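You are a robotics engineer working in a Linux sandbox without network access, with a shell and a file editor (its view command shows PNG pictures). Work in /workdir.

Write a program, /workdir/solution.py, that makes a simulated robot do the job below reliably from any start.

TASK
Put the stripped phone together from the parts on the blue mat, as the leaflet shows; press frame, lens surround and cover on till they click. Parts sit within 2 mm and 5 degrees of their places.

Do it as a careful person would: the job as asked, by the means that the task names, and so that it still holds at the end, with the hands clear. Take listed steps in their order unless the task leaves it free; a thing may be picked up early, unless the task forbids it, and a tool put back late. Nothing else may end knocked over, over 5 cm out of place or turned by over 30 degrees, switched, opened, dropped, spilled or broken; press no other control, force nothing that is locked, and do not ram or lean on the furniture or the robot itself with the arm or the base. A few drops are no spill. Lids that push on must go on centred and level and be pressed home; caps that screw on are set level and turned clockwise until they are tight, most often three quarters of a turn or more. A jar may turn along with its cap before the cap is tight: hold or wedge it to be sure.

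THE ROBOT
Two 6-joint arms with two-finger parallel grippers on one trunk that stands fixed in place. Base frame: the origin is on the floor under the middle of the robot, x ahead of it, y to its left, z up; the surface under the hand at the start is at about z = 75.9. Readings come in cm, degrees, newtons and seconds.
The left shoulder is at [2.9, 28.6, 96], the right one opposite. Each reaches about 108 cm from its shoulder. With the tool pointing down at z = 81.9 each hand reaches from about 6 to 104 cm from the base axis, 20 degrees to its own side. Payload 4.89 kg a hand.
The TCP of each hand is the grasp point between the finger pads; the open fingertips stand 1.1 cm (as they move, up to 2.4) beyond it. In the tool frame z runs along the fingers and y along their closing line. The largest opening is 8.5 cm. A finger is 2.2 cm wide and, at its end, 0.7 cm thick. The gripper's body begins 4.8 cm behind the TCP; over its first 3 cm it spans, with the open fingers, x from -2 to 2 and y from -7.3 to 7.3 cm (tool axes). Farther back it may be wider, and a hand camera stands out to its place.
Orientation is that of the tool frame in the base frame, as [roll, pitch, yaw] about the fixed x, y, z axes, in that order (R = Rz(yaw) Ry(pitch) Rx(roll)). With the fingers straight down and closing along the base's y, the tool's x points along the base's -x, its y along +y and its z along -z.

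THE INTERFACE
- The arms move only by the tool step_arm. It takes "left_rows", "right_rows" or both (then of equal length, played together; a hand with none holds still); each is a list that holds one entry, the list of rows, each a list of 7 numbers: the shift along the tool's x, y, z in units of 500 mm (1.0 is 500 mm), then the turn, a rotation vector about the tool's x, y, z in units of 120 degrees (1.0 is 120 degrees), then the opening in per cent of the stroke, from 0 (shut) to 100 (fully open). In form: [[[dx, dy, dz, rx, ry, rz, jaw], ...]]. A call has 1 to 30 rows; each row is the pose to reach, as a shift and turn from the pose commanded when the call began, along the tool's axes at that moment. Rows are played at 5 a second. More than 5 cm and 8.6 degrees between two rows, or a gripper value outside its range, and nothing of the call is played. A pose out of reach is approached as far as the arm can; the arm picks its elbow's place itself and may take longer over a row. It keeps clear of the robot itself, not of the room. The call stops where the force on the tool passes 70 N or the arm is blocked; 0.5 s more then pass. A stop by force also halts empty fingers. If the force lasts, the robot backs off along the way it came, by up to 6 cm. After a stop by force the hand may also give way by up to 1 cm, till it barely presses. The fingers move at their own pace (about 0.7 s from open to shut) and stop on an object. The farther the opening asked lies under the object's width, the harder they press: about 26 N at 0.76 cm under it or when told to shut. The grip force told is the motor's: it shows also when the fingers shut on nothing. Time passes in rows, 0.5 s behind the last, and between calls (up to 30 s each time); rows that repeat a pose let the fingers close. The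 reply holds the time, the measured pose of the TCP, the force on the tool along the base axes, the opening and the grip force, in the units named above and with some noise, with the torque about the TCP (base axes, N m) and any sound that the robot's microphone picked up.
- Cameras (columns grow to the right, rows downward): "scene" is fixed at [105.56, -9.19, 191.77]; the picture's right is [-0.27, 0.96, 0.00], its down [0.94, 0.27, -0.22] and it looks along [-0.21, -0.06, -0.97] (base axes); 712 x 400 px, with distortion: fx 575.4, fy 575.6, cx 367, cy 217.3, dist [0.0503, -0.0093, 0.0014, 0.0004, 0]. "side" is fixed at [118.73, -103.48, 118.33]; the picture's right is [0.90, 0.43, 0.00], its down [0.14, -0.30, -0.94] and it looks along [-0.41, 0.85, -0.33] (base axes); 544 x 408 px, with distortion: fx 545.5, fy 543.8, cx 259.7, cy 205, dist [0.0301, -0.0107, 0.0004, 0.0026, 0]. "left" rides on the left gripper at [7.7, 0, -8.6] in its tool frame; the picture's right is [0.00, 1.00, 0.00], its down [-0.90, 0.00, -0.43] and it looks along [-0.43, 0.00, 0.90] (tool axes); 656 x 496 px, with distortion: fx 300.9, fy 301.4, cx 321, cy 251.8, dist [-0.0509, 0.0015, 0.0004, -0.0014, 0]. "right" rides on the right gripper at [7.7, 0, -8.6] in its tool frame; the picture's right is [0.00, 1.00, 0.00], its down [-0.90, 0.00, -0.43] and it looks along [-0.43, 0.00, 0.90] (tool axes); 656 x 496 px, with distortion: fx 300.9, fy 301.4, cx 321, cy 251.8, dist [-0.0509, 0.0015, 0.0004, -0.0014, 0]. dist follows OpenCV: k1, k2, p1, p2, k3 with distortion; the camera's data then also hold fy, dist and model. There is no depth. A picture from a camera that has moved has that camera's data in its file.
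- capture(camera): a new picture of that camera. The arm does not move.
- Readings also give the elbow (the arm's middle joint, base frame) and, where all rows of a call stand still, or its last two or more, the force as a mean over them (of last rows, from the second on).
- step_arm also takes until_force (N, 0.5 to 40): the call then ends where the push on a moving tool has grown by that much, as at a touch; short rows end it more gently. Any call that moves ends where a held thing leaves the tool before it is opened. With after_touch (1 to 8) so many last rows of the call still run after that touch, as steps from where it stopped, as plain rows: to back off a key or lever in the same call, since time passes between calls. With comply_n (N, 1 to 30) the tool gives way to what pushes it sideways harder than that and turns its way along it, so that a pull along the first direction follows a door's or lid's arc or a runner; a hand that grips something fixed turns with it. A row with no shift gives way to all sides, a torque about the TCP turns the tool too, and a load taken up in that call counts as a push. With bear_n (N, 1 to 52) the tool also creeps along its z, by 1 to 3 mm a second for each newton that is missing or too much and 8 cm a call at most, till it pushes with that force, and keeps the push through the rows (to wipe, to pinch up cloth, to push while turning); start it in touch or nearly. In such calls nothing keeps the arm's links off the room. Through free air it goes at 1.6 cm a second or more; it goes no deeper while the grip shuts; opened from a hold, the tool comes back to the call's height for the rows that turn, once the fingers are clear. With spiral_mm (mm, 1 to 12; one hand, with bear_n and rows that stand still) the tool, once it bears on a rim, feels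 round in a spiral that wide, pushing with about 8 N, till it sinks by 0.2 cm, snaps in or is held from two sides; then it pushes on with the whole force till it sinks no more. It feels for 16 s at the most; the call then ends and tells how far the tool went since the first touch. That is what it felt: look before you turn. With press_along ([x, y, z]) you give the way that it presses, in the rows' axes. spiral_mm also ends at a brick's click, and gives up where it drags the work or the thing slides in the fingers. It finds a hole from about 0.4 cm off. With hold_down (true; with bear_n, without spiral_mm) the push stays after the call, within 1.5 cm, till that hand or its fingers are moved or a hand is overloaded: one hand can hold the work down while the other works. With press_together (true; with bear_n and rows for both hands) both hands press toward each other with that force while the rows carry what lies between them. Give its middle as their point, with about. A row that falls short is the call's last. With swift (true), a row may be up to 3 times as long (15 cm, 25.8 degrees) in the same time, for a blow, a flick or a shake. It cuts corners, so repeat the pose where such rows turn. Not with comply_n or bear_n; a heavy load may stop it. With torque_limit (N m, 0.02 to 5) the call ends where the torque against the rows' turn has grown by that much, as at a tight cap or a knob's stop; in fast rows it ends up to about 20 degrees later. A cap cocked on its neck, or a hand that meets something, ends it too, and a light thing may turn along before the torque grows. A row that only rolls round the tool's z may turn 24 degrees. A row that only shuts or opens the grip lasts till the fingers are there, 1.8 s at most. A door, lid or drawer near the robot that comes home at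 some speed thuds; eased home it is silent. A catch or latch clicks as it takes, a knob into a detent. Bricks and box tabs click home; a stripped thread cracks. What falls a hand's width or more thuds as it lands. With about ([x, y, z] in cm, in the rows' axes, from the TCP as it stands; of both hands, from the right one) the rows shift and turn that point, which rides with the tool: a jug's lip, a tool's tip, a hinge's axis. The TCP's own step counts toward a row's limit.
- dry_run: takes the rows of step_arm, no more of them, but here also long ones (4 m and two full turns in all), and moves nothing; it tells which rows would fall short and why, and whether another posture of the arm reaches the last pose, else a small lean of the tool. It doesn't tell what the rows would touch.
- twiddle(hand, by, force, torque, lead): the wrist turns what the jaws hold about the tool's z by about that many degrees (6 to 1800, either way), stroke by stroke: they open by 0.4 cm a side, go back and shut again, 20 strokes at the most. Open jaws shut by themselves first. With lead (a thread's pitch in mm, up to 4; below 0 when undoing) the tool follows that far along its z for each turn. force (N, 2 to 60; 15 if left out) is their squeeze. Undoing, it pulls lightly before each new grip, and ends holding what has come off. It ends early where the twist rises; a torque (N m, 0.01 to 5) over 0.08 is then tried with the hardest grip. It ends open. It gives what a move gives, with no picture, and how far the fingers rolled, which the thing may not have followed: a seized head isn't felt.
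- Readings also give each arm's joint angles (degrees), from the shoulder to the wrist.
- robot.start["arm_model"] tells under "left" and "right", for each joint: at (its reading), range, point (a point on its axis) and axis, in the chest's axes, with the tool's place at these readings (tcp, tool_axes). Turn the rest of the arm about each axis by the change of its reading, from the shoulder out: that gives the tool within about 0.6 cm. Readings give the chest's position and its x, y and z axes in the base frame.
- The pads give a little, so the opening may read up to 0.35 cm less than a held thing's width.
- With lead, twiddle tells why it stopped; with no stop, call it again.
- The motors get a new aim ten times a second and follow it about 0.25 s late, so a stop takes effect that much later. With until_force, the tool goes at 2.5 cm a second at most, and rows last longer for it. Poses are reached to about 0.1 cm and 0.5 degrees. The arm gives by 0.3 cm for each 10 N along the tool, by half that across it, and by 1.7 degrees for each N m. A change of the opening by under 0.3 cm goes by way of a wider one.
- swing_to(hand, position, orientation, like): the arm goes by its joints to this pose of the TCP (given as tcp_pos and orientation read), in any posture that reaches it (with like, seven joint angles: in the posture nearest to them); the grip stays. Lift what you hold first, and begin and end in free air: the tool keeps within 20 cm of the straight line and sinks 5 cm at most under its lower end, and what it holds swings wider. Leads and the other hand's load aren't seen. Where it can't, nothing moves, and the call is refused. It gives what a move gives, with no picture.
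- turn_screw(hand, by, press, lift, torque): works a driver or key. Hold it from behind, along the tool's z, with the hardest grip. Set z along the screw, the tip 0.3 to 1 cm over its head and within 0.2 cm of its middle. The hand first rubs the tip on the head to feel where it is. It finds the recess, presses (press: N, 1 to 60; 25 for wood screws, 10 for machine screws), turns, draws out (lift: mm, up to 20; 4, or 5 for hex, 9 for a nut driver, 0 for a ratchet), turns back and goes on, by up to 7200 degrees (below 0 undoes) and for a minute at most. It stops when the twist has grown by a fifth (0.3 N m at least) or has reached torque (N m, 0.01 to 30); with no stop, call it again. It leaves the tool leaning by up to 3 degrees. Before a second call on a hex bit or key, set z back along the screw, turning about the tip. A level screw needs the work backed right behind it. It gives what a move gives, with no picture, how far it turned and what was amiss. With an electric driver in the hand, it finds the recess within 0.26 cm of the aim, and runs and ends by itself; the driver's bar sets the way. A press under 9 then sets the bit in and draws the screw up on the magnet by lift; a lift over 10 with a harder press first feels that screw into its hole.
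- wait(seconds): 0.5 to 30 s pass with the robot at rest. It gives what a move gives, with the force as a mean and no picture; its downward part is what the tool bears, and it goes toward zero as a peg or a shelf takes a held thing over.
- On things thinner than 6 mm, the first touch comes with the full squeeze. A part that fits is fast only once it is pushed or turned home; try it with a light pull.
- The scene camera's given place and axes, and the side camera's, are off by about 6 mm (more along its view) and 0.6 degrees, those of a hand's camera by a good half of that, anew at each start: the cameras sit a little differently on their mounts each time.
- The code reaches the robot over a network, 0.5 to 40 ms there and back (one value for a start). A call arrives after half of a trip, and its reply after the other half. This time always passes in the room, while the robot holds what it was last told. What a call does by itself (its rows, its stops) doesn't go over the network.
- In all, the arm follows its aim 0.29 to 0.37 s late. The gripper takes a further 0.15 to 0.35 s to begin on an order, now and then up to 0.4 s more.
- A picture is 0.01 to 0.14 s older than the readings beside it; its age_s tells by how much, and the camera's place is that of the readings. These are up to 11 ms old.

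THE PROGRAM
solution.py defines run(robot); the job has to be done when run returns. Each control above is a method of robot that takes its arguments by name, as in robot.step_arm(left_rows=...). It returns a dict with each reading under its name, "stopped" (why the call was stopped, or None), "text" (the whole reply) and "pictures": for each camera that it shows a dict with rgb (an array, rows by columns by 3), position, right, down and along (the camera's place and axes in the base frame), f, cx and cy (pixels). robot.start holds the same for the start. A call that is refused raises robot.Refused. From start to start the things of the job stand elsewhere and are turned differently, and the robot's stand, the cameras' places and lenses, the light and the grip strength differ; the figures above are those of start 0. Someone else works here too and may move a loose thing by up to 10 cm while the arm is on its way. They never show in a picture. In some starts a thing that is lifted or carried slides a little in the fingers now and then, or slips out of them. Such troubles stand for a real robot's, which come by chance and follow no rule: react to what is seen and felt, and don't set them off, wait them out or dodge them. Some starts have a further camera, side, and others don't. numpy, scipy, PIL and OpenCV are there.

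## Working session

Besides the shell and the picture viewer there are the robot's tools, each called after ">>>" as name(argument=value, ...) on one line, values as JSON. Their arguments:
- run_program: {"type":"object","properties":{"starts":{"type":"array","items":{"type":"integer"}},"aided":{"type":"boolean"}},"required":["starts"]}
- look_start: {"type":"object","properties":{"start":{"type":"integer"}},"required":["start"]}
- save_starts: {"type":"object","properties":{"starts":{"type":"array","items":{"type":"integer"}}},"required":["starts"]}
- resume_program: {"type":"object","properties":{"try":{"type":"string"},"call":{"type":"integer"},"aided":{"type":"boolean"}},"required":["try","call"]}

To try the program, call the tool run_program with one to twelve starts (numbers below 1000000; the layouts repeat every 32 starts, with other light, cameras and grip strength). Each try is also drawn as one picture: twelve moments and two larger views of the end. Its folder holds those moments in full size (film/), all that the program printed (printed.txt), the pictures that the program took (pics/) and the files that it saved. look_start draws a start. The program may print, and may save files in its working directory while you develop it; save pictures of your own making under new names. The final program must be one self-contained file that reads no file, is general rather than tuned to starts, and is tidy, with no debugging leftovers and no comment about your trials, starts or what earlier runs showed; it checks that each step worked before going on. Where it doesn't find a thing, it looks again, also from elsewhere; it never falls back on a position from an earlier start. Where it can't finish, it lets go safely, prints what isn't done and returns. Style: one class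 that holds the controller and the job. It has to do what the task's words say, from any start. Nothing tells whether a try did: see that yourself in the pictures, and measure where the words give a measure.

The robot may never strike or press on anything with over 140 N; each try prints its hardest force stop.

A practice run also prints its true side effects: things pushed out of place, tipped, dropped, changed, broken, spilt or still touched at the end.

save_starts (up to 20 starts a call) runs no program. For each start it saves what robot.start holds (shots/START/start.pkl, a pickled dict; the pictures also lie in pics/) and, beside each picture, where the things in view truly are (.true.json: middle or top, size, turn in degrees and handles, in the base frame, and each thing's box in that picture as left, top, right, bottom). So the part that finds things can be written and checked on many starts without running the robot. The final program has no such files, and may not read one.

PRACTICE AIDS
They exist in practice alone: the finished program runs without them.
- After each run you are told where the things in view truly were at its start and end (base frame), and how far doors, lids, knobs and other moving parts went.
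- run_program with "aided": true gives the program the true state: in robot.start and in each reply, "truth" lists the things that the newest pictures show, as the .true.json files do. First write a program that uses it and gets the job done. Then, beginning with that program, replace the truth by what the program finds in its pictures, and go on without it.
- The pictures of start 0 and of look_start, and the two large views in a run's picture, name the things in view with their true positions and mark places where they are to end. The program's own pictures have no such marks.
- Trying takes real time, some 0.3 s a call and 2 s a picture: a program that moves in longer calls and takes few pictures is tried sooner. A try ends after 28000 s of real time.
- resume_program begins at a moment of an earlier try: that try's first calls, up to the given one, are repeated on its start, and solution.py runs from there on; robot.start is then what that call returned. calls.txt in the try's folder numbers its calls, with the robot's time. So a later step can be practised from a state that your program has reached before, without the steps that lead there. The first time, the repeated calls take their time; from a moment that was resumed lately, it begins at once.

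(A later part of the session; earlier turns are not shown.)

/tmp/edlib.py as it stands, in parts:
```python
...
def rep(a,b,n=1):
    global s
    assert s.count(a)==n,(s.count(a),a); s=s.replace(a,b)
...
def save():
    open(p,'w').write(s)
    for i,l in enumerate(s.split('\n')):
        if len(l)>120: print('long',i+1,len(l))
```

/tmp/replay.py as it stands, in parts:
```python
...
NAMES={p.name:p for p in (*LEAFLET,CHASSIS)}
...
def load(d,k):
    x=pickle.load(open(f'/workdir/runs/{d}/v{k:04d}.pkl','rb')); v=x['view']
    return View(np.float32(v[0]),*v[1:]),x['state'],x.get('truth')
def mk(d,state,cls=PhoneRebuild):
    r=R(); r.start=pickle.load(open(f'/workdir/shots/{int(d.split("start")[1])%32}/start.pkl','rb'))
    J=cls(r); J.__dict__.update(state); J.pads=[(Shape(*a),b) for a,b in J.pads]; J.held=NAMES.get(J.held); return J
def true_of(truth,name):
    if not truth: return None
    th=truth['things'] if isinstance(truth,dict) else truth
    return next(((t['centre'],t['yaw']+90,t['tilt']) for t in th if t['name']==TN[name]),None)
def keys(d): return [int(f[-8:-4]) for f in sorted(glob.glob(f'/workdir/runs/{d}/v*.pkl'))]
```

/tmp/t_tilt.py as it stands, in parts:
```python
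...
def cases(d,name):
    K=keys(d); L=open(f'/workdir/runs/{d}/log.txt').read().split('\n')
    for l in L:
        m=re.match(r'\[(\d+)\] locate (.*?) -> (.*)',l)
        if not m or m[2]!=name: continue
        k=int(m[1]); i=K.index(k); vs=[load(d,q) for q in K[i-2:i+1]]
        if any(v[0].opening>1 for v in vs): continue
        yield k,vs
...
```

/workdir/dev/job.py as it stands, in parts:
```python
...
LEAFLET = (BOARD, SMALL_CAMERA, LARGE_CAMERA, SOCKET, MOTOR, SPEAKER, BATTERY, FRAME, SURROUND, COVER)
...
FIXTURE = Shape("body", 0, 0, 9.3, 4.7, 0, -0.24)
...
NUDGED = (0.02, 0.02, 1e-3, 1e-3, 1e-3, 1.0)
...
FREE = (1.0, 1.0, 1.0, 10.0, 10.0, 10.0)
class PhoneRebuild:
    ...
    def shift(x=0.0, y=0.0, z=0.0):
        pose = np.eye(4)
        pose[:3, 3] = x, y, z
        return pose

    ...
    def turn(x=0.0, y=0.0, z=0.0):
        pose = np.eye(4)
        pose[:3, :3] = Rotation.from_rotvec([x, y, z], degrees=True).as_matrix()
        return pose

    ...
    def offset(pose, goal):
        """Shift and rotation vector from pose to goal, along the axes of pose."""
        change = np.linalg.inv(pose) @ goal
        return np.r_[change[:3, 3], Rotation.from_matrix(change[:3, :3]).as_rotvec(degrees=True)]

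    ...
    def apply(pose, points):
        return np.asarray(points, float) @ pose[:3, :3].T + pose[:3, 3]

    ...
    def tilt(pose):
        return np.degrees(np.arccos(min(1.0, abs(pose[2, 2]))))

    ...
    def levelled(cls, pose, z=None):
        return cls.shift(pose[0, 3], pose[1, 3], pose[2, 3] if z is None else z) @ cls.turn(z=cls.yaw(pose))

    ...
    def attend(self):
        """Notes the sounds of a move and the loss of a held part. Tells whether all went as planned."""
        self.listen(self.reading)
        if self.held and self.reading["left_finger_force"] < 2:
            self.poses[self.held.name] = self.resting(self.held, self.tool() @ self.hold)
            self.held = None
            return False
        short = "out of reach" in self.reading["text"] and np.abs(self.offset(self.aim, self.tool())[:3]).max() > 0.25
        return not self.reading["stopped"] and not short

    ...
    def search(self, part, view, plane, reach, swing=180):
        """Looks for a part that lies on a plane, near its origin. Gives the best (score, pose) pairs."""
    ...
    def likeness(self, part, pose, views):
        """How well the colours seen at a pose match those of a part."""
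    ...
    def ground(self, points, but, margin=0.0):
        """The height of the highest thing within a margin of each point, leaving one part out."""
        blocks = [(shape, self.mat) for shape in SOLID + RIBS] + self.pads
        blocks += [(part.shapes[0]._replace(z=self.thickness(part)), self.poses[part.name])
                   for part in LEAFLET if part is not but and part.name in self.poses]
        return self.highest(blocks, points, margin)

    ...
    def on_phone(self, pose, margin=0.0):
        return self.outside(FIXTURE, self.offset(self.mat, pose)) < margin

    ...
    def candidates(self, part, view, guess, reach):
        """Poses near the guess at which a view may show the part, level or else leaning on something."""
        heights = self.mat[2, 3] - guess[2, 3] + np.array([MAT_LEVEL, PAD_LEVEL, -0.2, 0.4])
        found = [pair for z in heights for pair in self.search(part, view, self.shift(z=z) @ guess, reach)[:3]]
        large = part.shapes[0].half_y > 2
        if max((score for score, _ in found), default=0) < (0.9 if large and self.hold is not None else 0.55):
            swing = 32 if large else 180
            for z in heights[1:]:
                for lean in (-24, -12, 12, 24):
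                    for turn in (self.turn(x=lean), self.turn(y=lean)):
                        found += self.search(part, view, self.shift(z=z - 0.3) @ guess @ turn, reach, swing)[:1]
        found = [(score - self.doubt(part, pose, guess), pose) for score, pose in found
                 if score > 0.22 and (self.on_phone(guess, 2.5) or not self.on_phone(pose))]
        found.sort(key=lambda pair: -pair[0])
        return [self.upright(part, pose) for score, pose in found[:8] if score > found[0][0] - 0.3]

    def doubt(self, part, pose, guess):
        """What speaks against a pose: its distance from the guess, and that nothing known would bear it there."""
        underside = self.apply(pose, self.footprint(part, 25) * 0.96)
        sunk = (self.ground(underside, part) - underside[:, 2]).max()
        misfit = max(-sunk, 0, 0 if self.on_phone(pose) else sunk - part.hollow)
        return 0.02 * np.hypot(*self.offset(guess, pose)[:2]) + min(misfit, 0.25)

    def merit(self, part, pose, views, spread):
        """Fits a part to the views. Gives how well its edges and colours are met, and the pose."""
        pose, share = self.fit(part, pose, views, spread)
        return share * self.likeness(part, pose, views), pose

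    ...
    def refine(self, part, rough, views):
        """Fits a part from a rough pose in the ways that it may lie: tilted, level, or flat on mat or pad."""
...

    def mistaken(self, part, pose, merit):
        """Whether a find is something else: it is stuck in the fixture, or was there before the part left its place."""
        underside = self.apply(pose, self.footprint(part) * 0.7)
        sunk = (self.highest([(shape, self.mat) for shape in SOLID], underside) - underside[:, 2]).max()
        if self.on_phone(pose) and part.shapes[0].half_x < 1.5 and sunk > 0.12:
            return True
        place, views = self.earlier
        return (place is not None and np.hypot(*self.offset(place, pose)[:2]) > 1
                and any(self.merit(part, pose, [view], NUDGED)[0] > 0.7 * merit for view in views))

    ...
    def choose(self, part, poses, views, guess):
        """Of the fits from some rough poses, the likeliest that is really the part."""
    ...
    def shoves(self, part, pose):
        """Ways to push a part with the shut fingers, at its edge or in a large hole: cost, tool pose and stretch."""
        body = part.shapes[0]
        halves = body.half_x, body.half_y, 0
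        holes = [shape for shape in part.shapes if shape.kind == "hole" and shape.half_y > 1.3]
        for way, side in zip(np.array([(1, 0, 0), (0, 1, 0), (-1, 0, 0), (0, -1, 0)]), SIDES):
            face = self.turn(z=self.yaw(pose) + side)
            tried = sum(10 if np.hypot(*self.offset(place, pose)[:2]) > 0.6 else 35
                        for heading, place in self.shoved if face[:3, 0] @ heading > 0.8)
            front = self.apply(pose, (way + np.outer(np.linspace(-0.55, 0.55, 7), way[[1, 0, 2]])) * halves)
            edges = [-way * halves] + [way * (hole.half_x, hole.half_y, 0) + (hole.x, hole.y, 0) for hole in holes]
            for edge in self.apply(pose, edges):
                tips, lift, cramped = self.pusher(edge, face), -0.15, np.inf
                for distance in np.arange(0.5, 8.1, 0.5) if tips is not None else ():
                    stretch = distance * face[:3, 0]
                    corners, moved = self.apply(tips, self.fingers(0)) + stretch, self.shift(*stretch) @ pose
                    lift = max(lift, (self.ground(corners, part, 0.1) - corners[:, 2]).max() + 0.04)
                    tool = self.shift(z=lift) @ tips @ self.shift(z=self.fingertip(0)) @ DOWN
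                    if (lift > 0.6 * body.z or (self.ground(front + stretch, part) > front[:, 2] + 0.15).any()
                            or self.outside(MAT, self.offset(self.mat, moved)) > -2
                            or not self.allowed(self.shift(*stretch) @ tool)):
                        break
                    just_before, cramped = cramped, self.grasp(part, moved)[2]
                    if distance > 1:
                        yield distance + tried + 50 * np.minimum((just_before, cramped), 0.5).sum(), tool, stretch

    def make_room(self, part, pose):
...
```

View /tmp/crop.png

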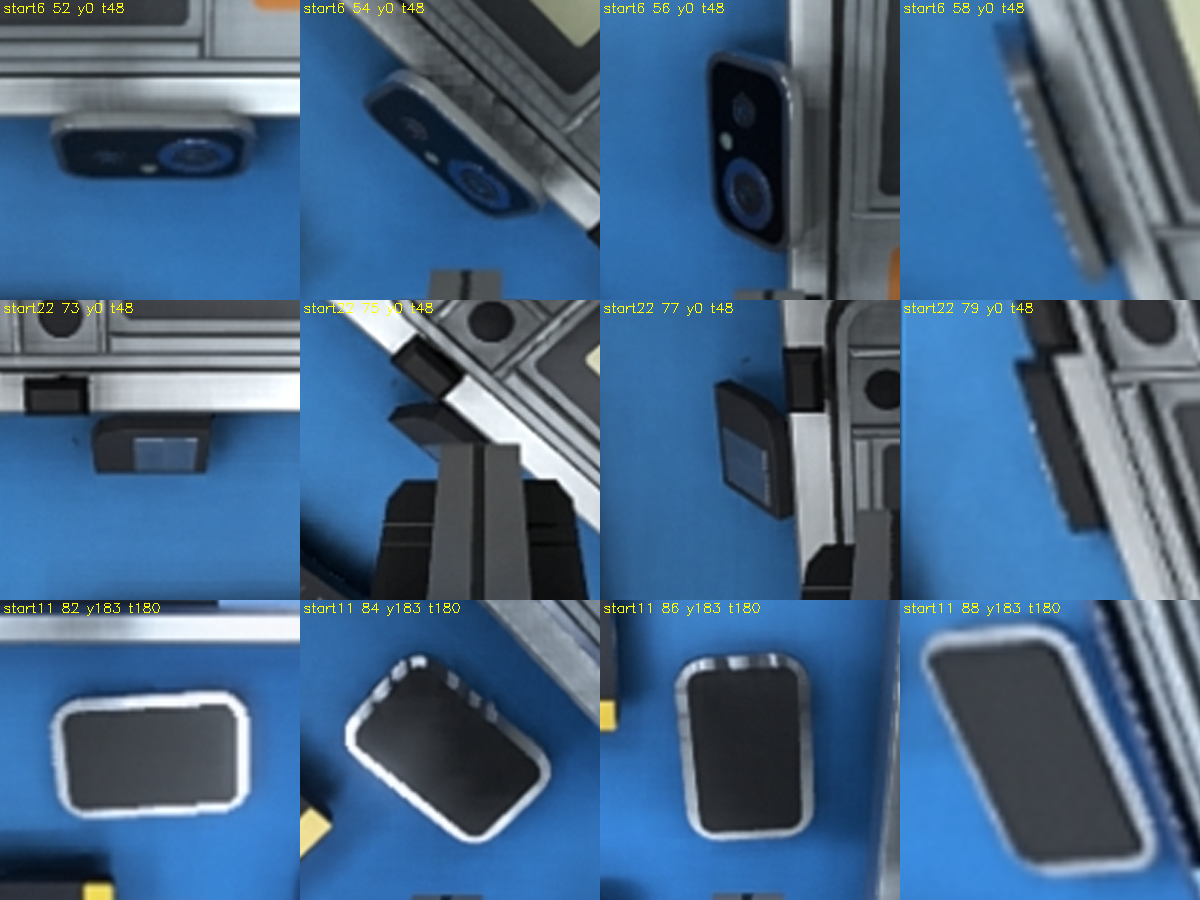

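```bash
cd /workdir; grep -E "DROP|locate|FETCH|MAKE_ROOM|grasp|PICK|grip " runs/029_start25/log.txt | cut -c1-150 | sed -n 8,60p; cat /tmp/t_tilt.py; cat /tmp/t_shove.py
```

```text
[61] locate battery -> [-1.098 -4.795 -0.289 26.54   0.13  -0.07 ] [81.734 -0.832 77.822]
[79] MAKE_ROOM battery -> True [-1.097 -4.095]
[86] locate battery -> [-1.075 -4.184 -0.023 25.037 -0.392  0.913] [81.757 -0.221 78.089]
[86]  grasp (array([  0.   ,   0.215,   1.329, -10.728,  -0.   ,   0.   ]), 5.84, 0.0)
[94]  grip 5.19 -> 5.81 g=21.1 F=[-0.06, -0.12, 1.3] tips=-0.658
[96] PICK battery -> True
[101]  grip 6.41 -> 6.46 g=1.6 F=[-0.11, 0.88, 2.31] tips=-0.958
[109] locate battery -> [ -2.639 -12.454  -0.82   -0.      0.      0.286] [80.193 -8.492 77.291]
[109]  grasp (array([-0.   ,  0.   ,  1.892, -0.   , -0.   ,  0.   ]), 5.87, 0.0)
[115]  grip 5.22 -> 5.92 g=23.2 F=[-0.08, 0.14, 0.19] tips=-0.843
[117] PICK battery -> True
[117] FETCHED after 2
[118] DROP battery -1.6 -7.2 0 0.75
[119] grip 6.52 -> 6.54 g=0.0 F=[-0.07, 0.09, 0.14] tips=0.882
[127] locate battery -> [-1.724 -7.125 -0.708 14.159  1.996  0.837] [81.108 -3.162 77.403]
[164] MAKE_ROOM battery -> True [-4.324 -7.163]
[171] locate battery -> [-6.774 -7.425 -0.9   13.771 -0.141  2.306] [76.058 -3.462 77.211]
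[191] MAKE_ROOM battery -> True [-7.574 -7.457]
[198] locate battery -> [-8.751 -7.539 -0.91  13.616  0.388  2.568] [74.081 -3.577 77.201]
[198]  grasp (array([ -1.997,   0.24 ,   1.184, -13.62 ,   0.   ,   0.   ]), 5.8, 0.03)
[206]  grip 5.15 -> 5.8 g=23.2 F=[0.01, -0.13, 0.27] tips=-1.582
[208] PICK battery -> True
[213]  grip 6.40 -> 6.36 g=0.0 F=[0.2, -0.75, 1.96] tips=-0.834
[221] locate battery -> [ -2.581 -12.523  -0.82   -0.      0.      0.94 ] [80.252 -8.56  77.291]
[221]  grasp (array([ 0.   ,  0.   ,  1.892, -0.   ,  0.   ,  0.   ]), 5.87, 0.0)
[228]  grip 5.22 -> 5.91 g=23.2 F=[-0.02, 0.12, -0.09] tips=-0.849
[230] PICK battery -> True
[230] FETCHED after 3
[231] DROP battery -1.4 -6.4 0 0.75
[232] grip 6.51 -> 6.51 g=0.2 F=[-0.07, -0.17, -0.29] tips=0.843
[240] locate battery -> [-1.267 -6.52  -0.744 16.446  0.34  -0.393] [81.566 -2.557 77.367]
[252] MAKE_ROOM battery -> True [-1.367 -6.519]
[259] locate battery -> [-1.328 -6.546 -0.781 15.974  0.104 -0.298] [81.504 -2.583 77.331]
[270] MAKE_ROOM battery -> True [-1.428 -6.545]
[277] locate battery -> [-1.355 -6.544 -0.746 16.269  0.177 -0.32 ] [81.477 -2.581 77.365]
[296] MAKE_ROOM battery -> True [-0.555 -6.549]
[304] locate battery -> [-0.065 -6.571 -0.758 16.168  0.422 -0.418] [82.767 -2.608 77.353]
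[304]  grasp (array([-2.996,  0.105,  1.678, -4.042, -0.   ,  0.   ]), 5.88, 1.03)
[311]  grip 5.52 -> 5.59 g=0.6 F=[0.07, -0.1, 1.34] tips=-0.422
[312]  grip 6.19 -> 6.25 g=0.0 F=[0.1, -0.2, 0.06] tips=-0.270
[313] PICK battery -> False
[320] locate battery -> [-0.043 -6.59  -0.803 15.525  0.024 -0.564] [82.789 -2.628 77.308]
[339] MAKE_ROOM battery -> True [-0.843 -6.583]
[346] locate battery -> [-1.315 -6.559 -0.81  16.505 -0.162 -0.275] [81.517 -2.596 77.301]
[365] MAKE_ROOM battery -> True [-0.615 -6.563]
[373] locate battery -> [ 0.367 -6.608 -0.779 16.042  0.356 -0.206] [83.199 -2.645 77.332]
[394] MAKE_ROOM battery -> True [ 0.767 -6.609]
[401] locate battery -> [ 1.263 -6.714 -0.822 15.418 -0.154  0.325] [84.095 -2.751 77.289]
[425] MAKE_ROOM battery -> True [-0.137 -6.722]
[432] locate battery -> [-1.216 -6.71  -0.794 15.381 -0.394  1.331] [81.617 -2.747 77.317]
[432]  grasp (array([ 0.   ,  0.174,  1.486, -7.687,  0.   , -0.   ]), 5.87, 0.97)
[439]  grip 5.52 -> 5.66 g=3.2 F=[0.0, 2.13, 6.52] tips=-0.239
[441]  grip 6.11 -> 6.13 g=0.0 F=[0.16, -0.12, -0.13] tips=0.508
from replay import *
import time,os
def cases(d,name):
    K=keys(d); L=open(f'/workdir/runs/{d}/log.txt').read().split('\n')
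    for l in L:
        m=re.match(r'\[(\d+)\] locate (.*?) -> (.*)',l)
        if not m or m[2]!=name: continue
        k=int(m[1]); i=K.index(k); vs=[load(d,q) for q in K[i-2:i+1]]
        if any(v[0].opening>1 for v in vs): continue
        yield k,vs
if __name__=='__main__':
 name=sys.argv[1]; part=NAMES[name]
 for d in sys.argv[2:]:
  old=None
  for k,vs in cases(d,name):
    t=true_of(vs[-1][2],name)
    if t is None or t[2]<int(os.environ.get('MIN',3)) or t==old: continue
    old=t
    J=mk(d,vs[0][1]); views=[v[0] for v in vs]; guess=J.poses[name]; J.earlier=(None,[])
    if np.hypot(*(views[0].tool[:2,3]-guess[:2,3]))>12: guess=J.seat(part)
    t0=time.time()
    p=J.choose(part,J.candidates(part,views[0],J.levelled(guess),4.5),views,guess)
    if p is None: print(d,k,t,'NONE'); continue
    e=J.apply(p,(0,0,part.shapes[0].z/2))-t[0]
    print(d[4:],k,t[2],f'-> {J.tilt(p):.1f} m={J.merit(part,p,views,NUDGED)[0]:.2f} d={J.doubt(part,p,guess):.2f} err',e,f'{time.time()-t0:.0f}s','' if abs(J.tilt(p)-t[2])<1.6 and abs(e).max()<0.2 else 'BAD')
import sys; sys.path.insert(0,'/tmp')
from t_grasp import *
def show(J,p,step):
    pose=J.mat@J.motion(step); t=time.time()
    lift=J.grasp(p,pose)[2]
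    sh=sorted(J.shoves(p,pose),key=lambda s:s[0]) if lift>0.2 else []
    print(p.name,np.array(step,float),f'lift {lift:.2f}',[(round(float(c),1),J.offset(J.mat,tl@J.shift(z=J.fingertip(0)))[:3],(J.mat[:3,:3].T@st)[:2]) for c,tl,st in sh[:1]],f'{time.time()-t:.1f}s')
for s in map(int,sys.argv[1:]):
    J,T=make(s); print('start',s)
    for p in LEAFLET[:6]: J.poses[p.name]=J.seat(p); J.done.append(p.name)
    for step in [(-1.6,-7.63,-1.18,-8,0,0),(-1.65,-7.46,-0.47,4,0,0),(-2,-8.5,-1.1,-10,0,0),(-2,-9.2,-1.0,-12,0,0),(-2,-9.8,-0.9,-15,0,0),(-1.5,-6.8,-0.85,16,0,0),(-1.5,-6,-0.6,20,0,0),(-1.5,-5,-0.3,26,0,0)]: show(J,BATTERY,step)
    J.poses['battery']=J.seat(BATTERY)
    for step in [(0,9.6,-.82,0,0,0),(0,9,-.82,0,0,0),(0,8.6,-.82,0,0,0),(0,8.2,-.55,-4.5,0,0),(0,7.7,-.35,-7,0,0),(0,7,-.25,-9,0,0)]: show(J,FRAME,step)
    for p in LEAFLET[7:9]: J.poses[p.name]=J.seat(p)
    for step in [(.7,9.6,-.82,0,0,0),(.7,9,-.82,0,0,0),(.7,8.6,-.82,0,0,0),(.7,8.1,-.55,-4.5,0,0),(.7,7,-.1,-10,0,0)]: show(J,COVER,step)
```

```bash
cd /workdir; cat dev/exp_drag.py; cat /tmp/t_grasp.py; cat /tmp/edlib.py; cat /tmp/drops.sh; cat /tmp/brief.sh
```

```text
part = BATTERY
J.earlier = (None, [])
J.measure(part)
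def drop(x, y, z, yaw=0):
    pose = J.find(part); J.poses[part.name] = pose
    assert J.pick(part, pose)
    tool = J.mat @ J.shift(x, y, z) @ J.turn(z=yaw) @ np.linalg.inv(J.hold)
    J.travel(J.shift(z=0.3) @ tool); J.settle(tool, 0.05, 0.1)
    J.let_go()
    pose = J.find(part); J.poses[part.name] = pose
    return pose
def drag(pose, spot, way, force):
    h = J.touch(pose, spot, force)
    J.say('touch', h, J.push())
    way = J.mat[:3, :3] @ np.array([*way, 0])
    n = int(np.linalg.norm(way) / 0.4) + 1
    for i in range(n):
        J.go(J.shift(*(way / n)[:2], (J.push() - force) / STIFFNESS) @ J.aim, step=0.25, rest=2)
        J.say('drag', J.rel(J.tool())[:3], J.reading.get('left_mean force'), J.reading['left_moment'])
        if np.hypot(*J.reading['left_mean force'][:2]) > 8: break
    J.ease_off()
    pose = J.locate(part, J.shift(*way / 2) @ pose); J.poses[part.name] = pose
    return pose
pose = drop(-1.6, -7.7, 0.3)
pose = drag(pose, part.presses[0], (-0.9, -4.8), 3.5)
if J.tilt(pose) > 3:
    pose = drag(pose, (0, -2.2, 0.4), (0, -3), 3.5)
import sys,pickle,numpy as np,time
sys.path.insert(0,'/workdir/dev')
from job import *
from kin import truth
np.set_printoptions(suppress=True, precision=2, linewidth=200)
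NM={'logic board':BOARD,'large camera':LARGE_CAMERA,'small camera':SMALL_CAMERA,'socket board':SOCKET,'phone loudspeaker':SPEAKER,'vibration motor':MOTOR,'phone battery':BATTERY,'inner frame':FRAME,'lens surround':SURROUND,'teal phone cover':COVER}
class R: pass
def make(s):
    r=R(); r.start=pickle.load(open(f'/workdir/shots/{s}/start.pkl','rb'))
    J=PhoneRebuild(r); T=truth(s); c=T['phone chassis']
    J.mat=J.poses['chassis']=J.shift(c['centre'][0],c['centre'][1]-0.09,78.14)@J.turn(z=c['yaw']+90)
    for n,p in NM.items():
        if n in T: J.poses[p.name]=J.shift(T[n]['centre'][0],T[n]['centre'][1]-0.09,77.32)@J.turn(z=T[n]['yaw']+90)
    J.pads=[(pad,J.poses[p.name]) for p in LEAFLET if p.name in J.poses for pad in J.pads_of(p)]
    return J,T
if __name__=='__main__':
  for s in map(int,sys.argv[1:]):
    J,T=make(s); print('start',s,J.mat[:3,3], J.yaw(J.mat))
    for p in LEAFLET:
        if p.name not in J.poses: print('  missing',p.name); continue
        t=time.time(); tool,w,l=J.grasp(p,J.poses[p.name])
        if tool is None: print('  ',p.name,None); continue
        J.held,J.hold=p,np.linalg.inv(tool)@J.poses[p.name]
        J.tool=lambda tool=tool: tool; st=J.seating()
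        print(f'   {p.name:16s}',J.offset(J.poses[p.name],tool@DOWN),round(w,2),round(l,2),np.array(J.posture(tool)),'seat' if st is not None else ('spot',J.offset(J.mat,J.free_spot())[:3]), f'{time.time()-t:.2f}s')
        J.held=None; J.poses[p.name]=J.seat(p); J.done.append(p.name)
p='/workdir/dev/job.py'; s=open(p).read()
def rep(a,b,n=1):
    global s
    assert s.count(a)==n,(s.count(a),a); s=s.replace(a,b)
def between(a,b,new):
    global s
    i=s.index(a); j=s.index(b,i); s=s[:i]+new+s[j:]
def save():
    open(p,'w').write(s)
    for i,l in enumerate(s.split('\n')):
        if len(l)>120: print('long',i+1,len(l))
#!/bin/bash
cd /workdir/runs; for d in "$@"; do echo "### $d"
grep -E "DROP|FETCH|MAKE_ROOM.*True|PICK|SET_DOWN|LOST|TEXT|locate|Trace|Error|PRESS|SURVEY" $d/log.txt | sed -E 's/^ *\[[0-9]+\] *//; s/ +/ /g; s/np.float64\((-?[0-9]\.[0-9]{2})[0-9]*/\1/; s/logic board|small camera|large camera|socket board|vibration motor|loudspeaker|battery|inner frame|lens surround|cover//; s/locate +-> \[ *([-0-9]+\.?[0-9]?)[0-9]* +([-0-9]+\.?[0-9]?)[0-9]* +([-0-9]+\.?[0-9]?)[0-9]* +([-0-9]+)\.[0-9]* +([-0-9]+)\.[0-9]* +([-0-9]+).*/(\1,\2,\3 r\4,\5,\6)/; s/TEXT stopped in row.*held thing left.*/<left>/; /hardest press of base.*stops so far: [0-9]+$/d; s/TEXT None heard: //; s/TEXT (.{40}).*/<\1>/; s/PICK +-> True/P/; s/PICK +-> False/p-FAIL/; s/SET_DOWN.*/D/; s/SURVEY.*/survey/; s/!!! LOST.*/LOST/; s/MAKE_ROOM.*/SHOVE/; s/FETCHED after/OK/; s/^DROP +([-0-9.]+) ([-0-9.]+).*/\n DROP \1,\2:/' | tr '\n' ' ' | sed 's/ DROP/\n  DROP/g' | cut -c1-900; echo; done
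#!/bin/bash
# usage: brief.sh RUN [starts]
cd /workdir/runs; r=$1; shift
for d in $(if [ $# -gt 0 ]; then for s in "$@"; do echo ${r}_start$s; done; else ls -d ${r}_start*; fi); do echo "#### $d"
grep -v "TEXT None head pan, tilt: [^|]*$" $d/log.txt | grep -E "INSTALL|LOST|PICK|PUT_IN|PRESS |SLIDE|SET_DOWN|TEXT|locate.*None|SURVEY|Traceback|MAKE_ROOM.*True" | sed -E 's/^ *\[[0-9]+\] *//; s/np.float64\((-?[0-9]\.[0-9]{2})[0-9]*(e-[0-9]+)?\)/\1\2/; s/np\.//g; s/logic board|small camera|large camera|socket board|vibration motor|loudspeaker|battery|inner frame|lens surround|cover//; s/ +-> +/ /; s/=== INSTALL +t ([0-9]+).*/|\1:/; s/TEXT None heard: //; s/TEXT stopped in row.*held thing left.*/<left>/; /hardest press of base.*stops so far: [0-9]+$/d; s/TEXT stopped in row ([0-9]+).{13}: (.{20}).*/<\2>/; s/TEXT None left hand out of reach.*/<reach>/; s/PICK True/P/; s/PICK False/p-FAIL/; s/PUT_IN True/I/; s/PUT_IN False/i/; s/SET_DOWN None/D/; s/SLIDE None/S/; s/MAKE_ROOM True/SHOVE/; s/PRESS \((.*), True_?\)/\1/; s/PRESS \((.*), False_?\)/\1!/; s/SURVEY None/survey/; s/locate None None/notfound/; s/!!! LOST +\[ *([-0-9.]+) +([-0-9.]+).*/LOST(\1,\2)/' | tr '\n' ' ' | cut -c1-1200; echo; done
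```

```bash
cd /workdir/runs; for d in 02[0178]_*; do grep -E "LOST|held thing left" $d/log.txt | sed -E "s/^/$d /; s/ +/ /g; s/TEXT stopped in (row [0-9]+ of [0-9]+).*/\1/" | cut -c1-110 | tr '\n' ' '; [ -n "$(grep LOST $d/log.txt)" ] && echo; done; for d in 030_*; do echo -n "$d $(ls $d/pics | grep -c left.png) $(wc -l < $d/calls.txt); "; done
```

```text
021_start36 [200] TEXT stopped in row 16 (left hand): the held thing left the tool; the commanded pose is now  021_start36 [200] !!! LOST socket board [-6.377 -0.703 0.3 0. 0. 0.339] 
021_start38 [290] TEXT stopped in row 7 (left hand): the held thing left the tool; the commanded pose is now t 021_start38 [290] !!! LOST battery [-1.44 -5.64 -1.02 0. 0. -0.002] 021_start38 [308] TEXT stopped in row 4 (left hand): the held thing left the tool; the commanded pose is now t 021_start38 [308] !!! LOST battery [-1.624 -7.454 -1.62 0. 0. 0.891] 021_start38 [347] !!! LOST battery [-1.549 -7.625 -1.62 0. 0. 0.309] 021_start38 [396] !!! LOST battery [-1.635 -7.608 -1.62 0. 0. 0.422] 
021_start62 [72] TEXT stopped in row 8 (left hand): the held thing left the tool; the commanded pose is now th 021_start62 [72] !!! LOST logic board [-3.13 -6.166 -1.344 0. 0. 0.347] 
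027_start64 [344] TEXT stopped in row 4 (left hand): the held thing left the tool; the commanded pose is now t 027_start64 [344] !!! LOST battery [ -2.524 -12.468 -0.82 0. 0. -0.082] 
027_start69 [288] TEXT stopped in row 4 (left hand): the held thing left the tool; the commanded pose is now t 027_start69 [288] !!! LOST battery [ -2.452 -12.491 -0.82 0. 0. -0.104] 027_start69 [382] TEXT stopped in row 9 (left hand): the held thing left the tool; the commanded pose is now t 027_start69 [382] !!! LOST lens surround [ -0.413 -11.994 -0.82 0. 0. 0.002] 
028_start78 [396] TEXT stopped in row 12 (left hand): the held thing left the tool; the commanded pose is now  028_start78 [396] !!! LOST battery [-0.771 -0.083 0. 0. 0. 0.149] 028_start78 [541] TEXT stopped in row 4 (left hand): the held thing left the tool; the commanded pose is now t 028_start78 [541] !!! LOST battery [-1.184 -5.844 -1.344 0. 0. -0.013] 028_start78 [734] TEXT stopped in row 14 (left hand): the held thing left the tool; the commanded pose is now  028_start78 [734] !!! LOST cover [ 0.432 6.391 -1.264 0. 0. -0.076] 
028_start86 [77] TEXT stopped in row 4 (left hand): the held thing left the tool; the commanded pose is now th 028_start86 [77] !!! LOST logic board [ 5.725 -0.094 0.3 0. 0. -0.063] 
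028_start90 [411] TEXT stopped in row 17 (left hand): the held thing left the tool; the commanded pose is now  028_start90 [411] !!! LOST cover [-0.144 0.338 0.591 0. 0. 0.141] 
030_start100 81 397; 030_start101 71 418; 030_start102 76 409; 030_start91 71 402; 030_start92 101 532; 030_start93 86 473; 030_start94 96 493; 030_start95 86 455; 030_start96 86 469; 030_start97 76 425; 030_start98 101 586; 030_start99 85 466; grep: 020_start37/log.txt: No such file or directory
grep: 020_start37/log.txt: No such file or directory
```

```bash
cd /workdir; cat > /tmp/t_steep.py <<'E'
from replay import *
import time
for d,name,k0 in (('029_start6','lens surround',52),('029_start22','loudspeaker',73)):
    part=NAMES[name]; K=keys(d); i=K.index(k0); vs=[load(d,q) for q in K[i:i+3]]
    t=true_of(vs[-1][2],name); J=mk(d,vs[0][1]); views=[v[0] for v in vs]; guess=J.poses[name]; J.earlier=(None,[])
    rel=lambda p: J.offset(J.mat,p)
    print(d,t,'guess',rel(guess))
    true=J.shift(*t[0])@J.turn(x=48)@J.shift(z=-part.shapes[0].z/2)
    m,p=J.merit(part,true,views,FREE); print('from truth',round(m,2),rel(p),'like',J.likeness(part,p,views),'doubt',J.doubt(part,p,guess),'mistaken',J.mistaken(part,p,m))
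    for v in views: print('   view',J.merit(part,p,[v],NUDGED)[0],J.likeness(part,p,[v]))
    for lean in (24,36,48,60):
        for z in (-1.12,-0.5):
            f=J.search(part,views[0],J.shift(z=J.mat[2,3]+z-guess[2,3])@J.levelled(guess)@J.turn(x=lean),4.5)[:1]
            print(lean,z,[(round(s,2),rel(q)) for s,q in f])
    t0=time.time(); C=J.candidates(part,views[0],J.levelled(guess),4.5); print([rel(c) for c in C][:3],time.time()-t0)
    p=J.choose(part,C,views,guess); print('->',None if p is None else rel(p))
E
cd /tmp; python3 t_steep.py
```

```text
029_start6 ([80.3, 13.7, 77.5], 0.0, 48) guess [ 2.52 -5.28 -1.34  0.    0.   -0.08]
from truth 0.63 [ 2.56 -5.11 -0.76 48.86  0.67 -0.19] like 0.7941463876075799 doubt 0.10801625118101424 mistaken False
   view 0.659127130921038 0.8230366183924749
   view 0.6051973959087534 0.7817104656887758
   view 0.6735747308337172 0.7776920787414895
24 -1.12 [(0.24, array([ 2.64, -5.06, -1.02, 23.99,  1.03, -5.01]))]
24 -0.5 [(0.22, array([ 2.64, -4.84, -0.3 , 23.94,  2.08, -9.93]))]
36 -1.12 [(0.34, array([ 2.52, -5.09, -0.98, 36.  , -0.03, -0.08]))]
36 -0.5 [(0.31, array([ 2.52, -4.8 , -0.15, 36.  , -0.03, -0.08]))]
48 -1.12 [(0.62, array([ 2.52, -5.2 , -1.03, 48.  , -0.03, -0.08]))]
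48 -0.5 [(0.59, array([ 2.52, -4.88, -0.05, 48.  , -0.03, -0.08]))]
60 -1.12 [(0.26, array([ 2.52, -4.62,  0.02, 60.  , -0.04, -0.07]))]
60 -0.5 [(0.24, array([ 2.64, -4.2 ,  1.37, 59.96,  2.58, -4.61]))]
[array([ 2.64, -4.84, -0.3 , 23.94,  2.08, -9.93]), array([  6.95,  -9.23,   1.26, -23.99,  -1.03,  -5.01]), array([  7.07,  -9.4 ,   0.97,   0.01,  18.81, 178.93])] 3.493246078491211
-> None
029_start22 ([78.3, 3.6, 77.4], 0.0, 48) guess [-4.46 -5.4  -1.34  0.    0.    0.05]
from truth 0.8 [-4.44 -5.23 -0.9  46.75  0.27 -0.86] like 0.7184628967580681 doubt 0.2535421076729898 mistaken False
   view 0.6647351763430163 0.6225997697491996
   view 1.2994505174358593 0.929790079053284
   view 0.716457180270162 0.6029988414717206
24 -1.12 [(0.31, array([ -6.54,  -2.48,   0.18,   1.61, -36.41, 171.32]))]
24 -0.5 [(0.27, array([ -3.74,  -1.46,   1.26,  18.84, -18.82,  88.61]))]
36 -1.12 [(0.28, array([  -6.46,   -2.23,    1.18,    2.34,   54.14, -166.61]))]
36 -0.5 [(0.29, array([-6.22, -2.17,  1.85, 36.  ,  0.02,  0.05]))]
48 -1.12 [(0.37, array([-4.46, -5.24, -0.94, 48.  ,  0.02,  0.05]))]
48 -0.5 [(0.36, array([-4.46, -4.92,  0.04, 48.  ,  0.02,  0.05]))]
60 -1.12 [(0.24, array([-4.46, -4.8 , -0.08, 60.  ,  0.03,  0.05]))]
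60 -0.5 [(0.23, array([-4.46, -5.08,  0.05, 60.  ,  0.03,  0.05]))]
[array([ -6.54,  -2.48,   0.18,   1.61, -36.41, 171.32]), array([ -3.58,  -2.04,  -1.4 , -18.84,  18.82,  88.61]), array([  -6.94,   -3.06,   -1.62,   -0.79,  -18.29, -174.02])] 7.214635848999023
-> None
```

```bash
cd /workdir; cat > /tmp/ed1.py <<'E'
exec(open('/tmp/edlib.py').read())
rep('''                        found += self.search(part, view, self.shift(z=z - 0.3) @ guess @ turn, reach, swing)[:1]
''','''                        found += self.search(part, view, self.shift(z=z - 0.3) @ guess @ turn, reach, swing)[:1]
            for plane in self.slopes(guess) if not large and self.on_phone(guess, 2.5) else ():
                found += self.search(part, view, plane, (reach, 1.5))[:1]
''')
rep('''    def doubt(self, part, pose, guess):
''','''    def slopes(self, guess):
        """The planes in which a small part may stand against the near side of the fixture."""
        x, y = self.offset(self.mat, guess)[:2]
        edge = self.mat @ self.shift(x, np.copysign(FIXTURE.half_y, y), FIXTURE.z)
        return [edge @ self.turn(x=np.copysign(lean, -y)) for lean in range(32, 70, 8)]

    def doubt(self, part, pose, guess):
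''')
rep('''                    if distance > 1:
                        yield distance + tried + 50 * np.minimum((just_before, cramped), 0.5).sum(), tool, stretch
''','''                    effort = tried + (distance if distance > 1 else 20 - distance)
                    yield effort + 50 * np.minimum((just_before, cramped), 0.5).sum(), tool, stretch
''')
rep('''        if self.held and self.reading["left_finger_force"] < 2:
''','''        if self.held and self.reading["left_finger_force"] < 2:
            print(f"The {self.held.name} slipped out of the fingers; looking for it.")
''')
save()
E
python3 /tmp/ed1.py; cd /tmp; python3 t_steep.py | grep -E "^0|^->|^\["; grep -n "self.held = None\|self.held =" /workdir/dev/job.py
```

```text
029_start6 ([80.3, 13.7, 77.5], 0.0, 48) guess [ 2.52 -5.28 -1.34  0.    0.   -0.08]
[array([ 2.52, -5.1 , -0.69, 48.  , -0.  , -0.  ]), array([ 2.52, -4.98, -0.47, 39.97, -1.75,  4.8 ])] 5.840270042419434
-> [ 2.56 -5.11 -0.77 48.84  0.66 -0.15]
029_start22 ([78.3, 3.6, 77.4], 0.0, 48) guess [-4.46 -5.4  -1.34  0.    0.    0.05]
[array([ -6.54,  -2.48,   0.18,   1.61, -36.41, 171.32]), array([ -3.58,  -2.04,  -1.4 , -18.84,  18.82,  88.61]), array([  -6.94,   -3.06,   -1.62,   -0.79,  -18.29, -174.02])] 9.683794260025024
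-> None
143:        self.held = self.hold = None
278:            self.held = None
1010:            self.poses[self.held.name], self.held = self.resting(self.held, self.tool() @ self.hold), None
```

```bash
cd /tmp; cat > /tmp/t_steep2.py <<'E'
from replay import *
d,name,k0='029_start22','loudspeaker',73
part=NAMES[name]; K=keys(d); i=K.index(k0); vs=[load(d,q) for q in K[i:i+3]]
J=mk(d,vs[0][1]); views=[v[0] for v in vs]; guess=J.poses[name]; J.earlier=(None,[])
rel=lambda p: J.offset(J.mat,p)
for pl in J.slopes(guess):
    for s,q in J.search(part,views[0],pl,(4.5,1.5))[:2]: print(round(s,2),rel(q),round(J.doubt(part,q,guess),2))
C=J.candidates(part,views[0],J.levelled(guess),4.5)
for c in C:
    print(rel(c),round(J.doubt(part,c,guess),2),[(round(m,2),round(J.doubt(part,p,guess),2)) for m,p in J.refine(part,c,views)])
E
python3 t_steep2.py
```

```text
0.25 [-4.38 -4.9  -0.37 32.    0.   -0.  ] 0.26
0.17 [ -4.46  -3.82   0.31  25.07 -25.07  87.44] 0.05
0.3 [-4.46 -5.01 -0.5  40.   -0.   -0.  ] 0.26
0.28 [ -4.46  -3.9    0.43  31.3  -31.3   85.99] 0.05
0.38 [-4.46 -5.18 -0.78 48.   -0.    0.  ] 0.25
0.31 [ -4.46  -3.68   0.89  37.5  -37.5   84.22] 0.28
0.25 [-4.46 -5.51 -1.43 56.   -0.    0.  ] 0.25
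0.2 [-4.46 -4.92 -0.57 56.   -0.    0.  ] 0.26
0.22 [-4.46 -4.91 -0.67 63.96  2.79 -4.47] 0.24
0.15 [-4.46 -5.37 -1.61 63.96  2.79 -4.47] 0.25
[ -6.54  -2.48   0.18   1.61 -36.41 171.32] 0.07 [(np.float64(0.28), np.float64(0.07)), (np.float64(0.21), np.float64(0.07))]
[ -3.58  -2.04  -1.4  -18.84  18.82  88.61] 0.07 [(np.float64(0.22), np.float64(0.07)), (np.float64(0.21), np.float64(0.07)), (np.float64(0.26), np.float64(0.07))]
[  -6.94   -3.06   -1.62   -0.79  -18.29 -174.02] 0.07 [(np.float64(0.21), np.float64(0.07)), (np.float64(0.24), np.float64(0.07)), (np.float64(0.2), np.float64(0.07))]
[  -7.02   -3.21   -2.1    -1.57  -36.4  -171.23] 0.07 [(np.float64(0.17), np.float64(0.07)), (np.float64(0.12), np.float64(0.07)), (np.float64(0.23), np.float64(0.07))]
[  -7.17   -3.01   -2.32   37.41    0.02 -176.02] 0.07 [(np.float64(0.18), np.float64(0.08)), (np.float64(0.22), np.float64(0.08)), (np.float64(0.18), np.float64(0.08))]
[ -6.7   -2.75  -0.55   0.81 -18.3  174.12] 0.07 [(np.float64(0.23), np.float64(0.07)), (np.float64(0.29), np.float64(0.07)), (np.float64(0.31), np.float64(0.07))]
[  -6.94   -3.01   -1.62   -0.     -0.   -174.95] 0.07 [(np.float64(0.21), np.float64(0.07)), (np.float64(0.24), np.float64(0.07)), (np.float64(0.2), np.float64(0.07))]
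[ -6.62  -2.67   0.08   0.81 -18.3  174.12] 0.07 [(np.float64(0.22), np.float64(0.07)), (np.float64(0.25), np.float64(0.07))]
```

```bash
cd /workdir; cat > /tmp/ed2.py <<'E'
exec(open('/tmp/edlib.py').read())
rep('''        sunk = (self.ground(underside, part) - underside[:, 2]).max()
        misfit = max(-sunk, 0, 0 if self.on_phone(pose) else sunk - part.hollow)
''','''        sunk = self.ground(underside, part) - underside[:, 2]
        misfit = max(0, -sunk.max(), np.percentile(sunk, 97) - (1.0 if self.on_phone(pose) else part.hollow))
''')
save()
E
python3 /tmp/ed2.py; cd /tmp; python3 t_steep.py | grep -E "^0|^->|^\[" | cut -c1-200
cat > /tmp/t_reg.py <<'E'
# regression: every locate of the logged runs in which the part had been carried and let go or lost
from t_tilt import *
import io
bad=n=0
for d in sys.argv[1:]:
  for name in [p.name for p in LEAFLET]:
    part=NAMES[name]; old=None
    for k,vs in cases(d,name):
        t=true_of(vs[-1][2],name); st=vs[0][1]
        if t is None or t==old or st['hold'] is None: continue
        old=t; J=mk(d,st); views=[v[0] for v in vs]; guess=J.poses[name]; J.earlier=(None,[])
        rel=J.offset(J.mat,J.shift(*t[0]))
        if not J.on_phone(J.shift(*t[0]),3) and t[2]<3: continue
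        if np.hypot(*(guess[:2,3]-t[0][:2]))>4.5: continue
        p=J.choose(part,J.candidates(part,views[0],J.levelled(guess),4.5),views,guess); n+=1
        e=None if p is None else J.apply(p,(0,0,part.shapes[0].z/2))-t[0]
        ok=p is not None and abs(J.tilt(p)-min(t[2],180-t[2]))<2.5 and abs(e).max()<0.25
        if not ok: bad+=1; print(d,k,name,rel[:3],t[2],'->',None if p is None else (round(J.tilt(p),1),e),flush=True)
print('cases',n,'bad',bad)
E
cd /workdir/runs; ls -d 029_* 028_start78 028_start86 028_start90 027_start69 > /tmp/dirs.txt; mkdir -p /tmp/old; cp ../dev/job_v7.py /tmp/old/job.py; cd /tmp; (OMP_NUM_THREADS=1 python3 t_reg.py $(cat dirs.txt) > reg_new.txt 2>&1 &) ; sed 's#/workdir/dev#/tmp/old#' replay.py > /tmp/old/replay.py; cp t_tilt.py t_reg.py /tmp/old/; cd /tmp/old; OMP_NUM_THREADS=1 timeout 560 python3 t_reg.py $(cat ../dirs.txt) > ../reg_old.txt 2>&1; cat /tmp/reg_old.txt; echo; cat /tmp/reg_new.txt
```

```text
029_start6 ([80.3, 13.7, 77.5], 0.0, 48) guess [ 2.52 -5.28 -1.34  0.    0.   -0.08]
[array([ 2.52, -5.1 , -0.69, 48.  , -0.  , -0.  ]), array([ 2.52, -4.98, -0.47, 39.97, -1.75,  4.8 ])] 5.127747058868408
-> [ 2.56 -5.11 -0.77 48.84  0.66 -0.15]
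029_start22 ([78.3, 3.6, 77.4], 0.0, 48) guess [-4.46 -5.4  -1.34  0.    0.    0.05]
[array([-4.46, -5.18, -0.78, 48.  , -0.  ,  0.  ]), array([-4.46, -5.01, -0.5 , 40.  , -0.  , -0.  ]), array([ -6.54,  -2.48,   0.18,   1.61, -36.41, 171.32])] 10.957486152648926
-> [-4.44 -5.23 -0.9  46.75  0.28 -0.87]
Still running in the background as job /tmp/bash_jobs.1000/3abbb2b18365 (pid 10442).
```

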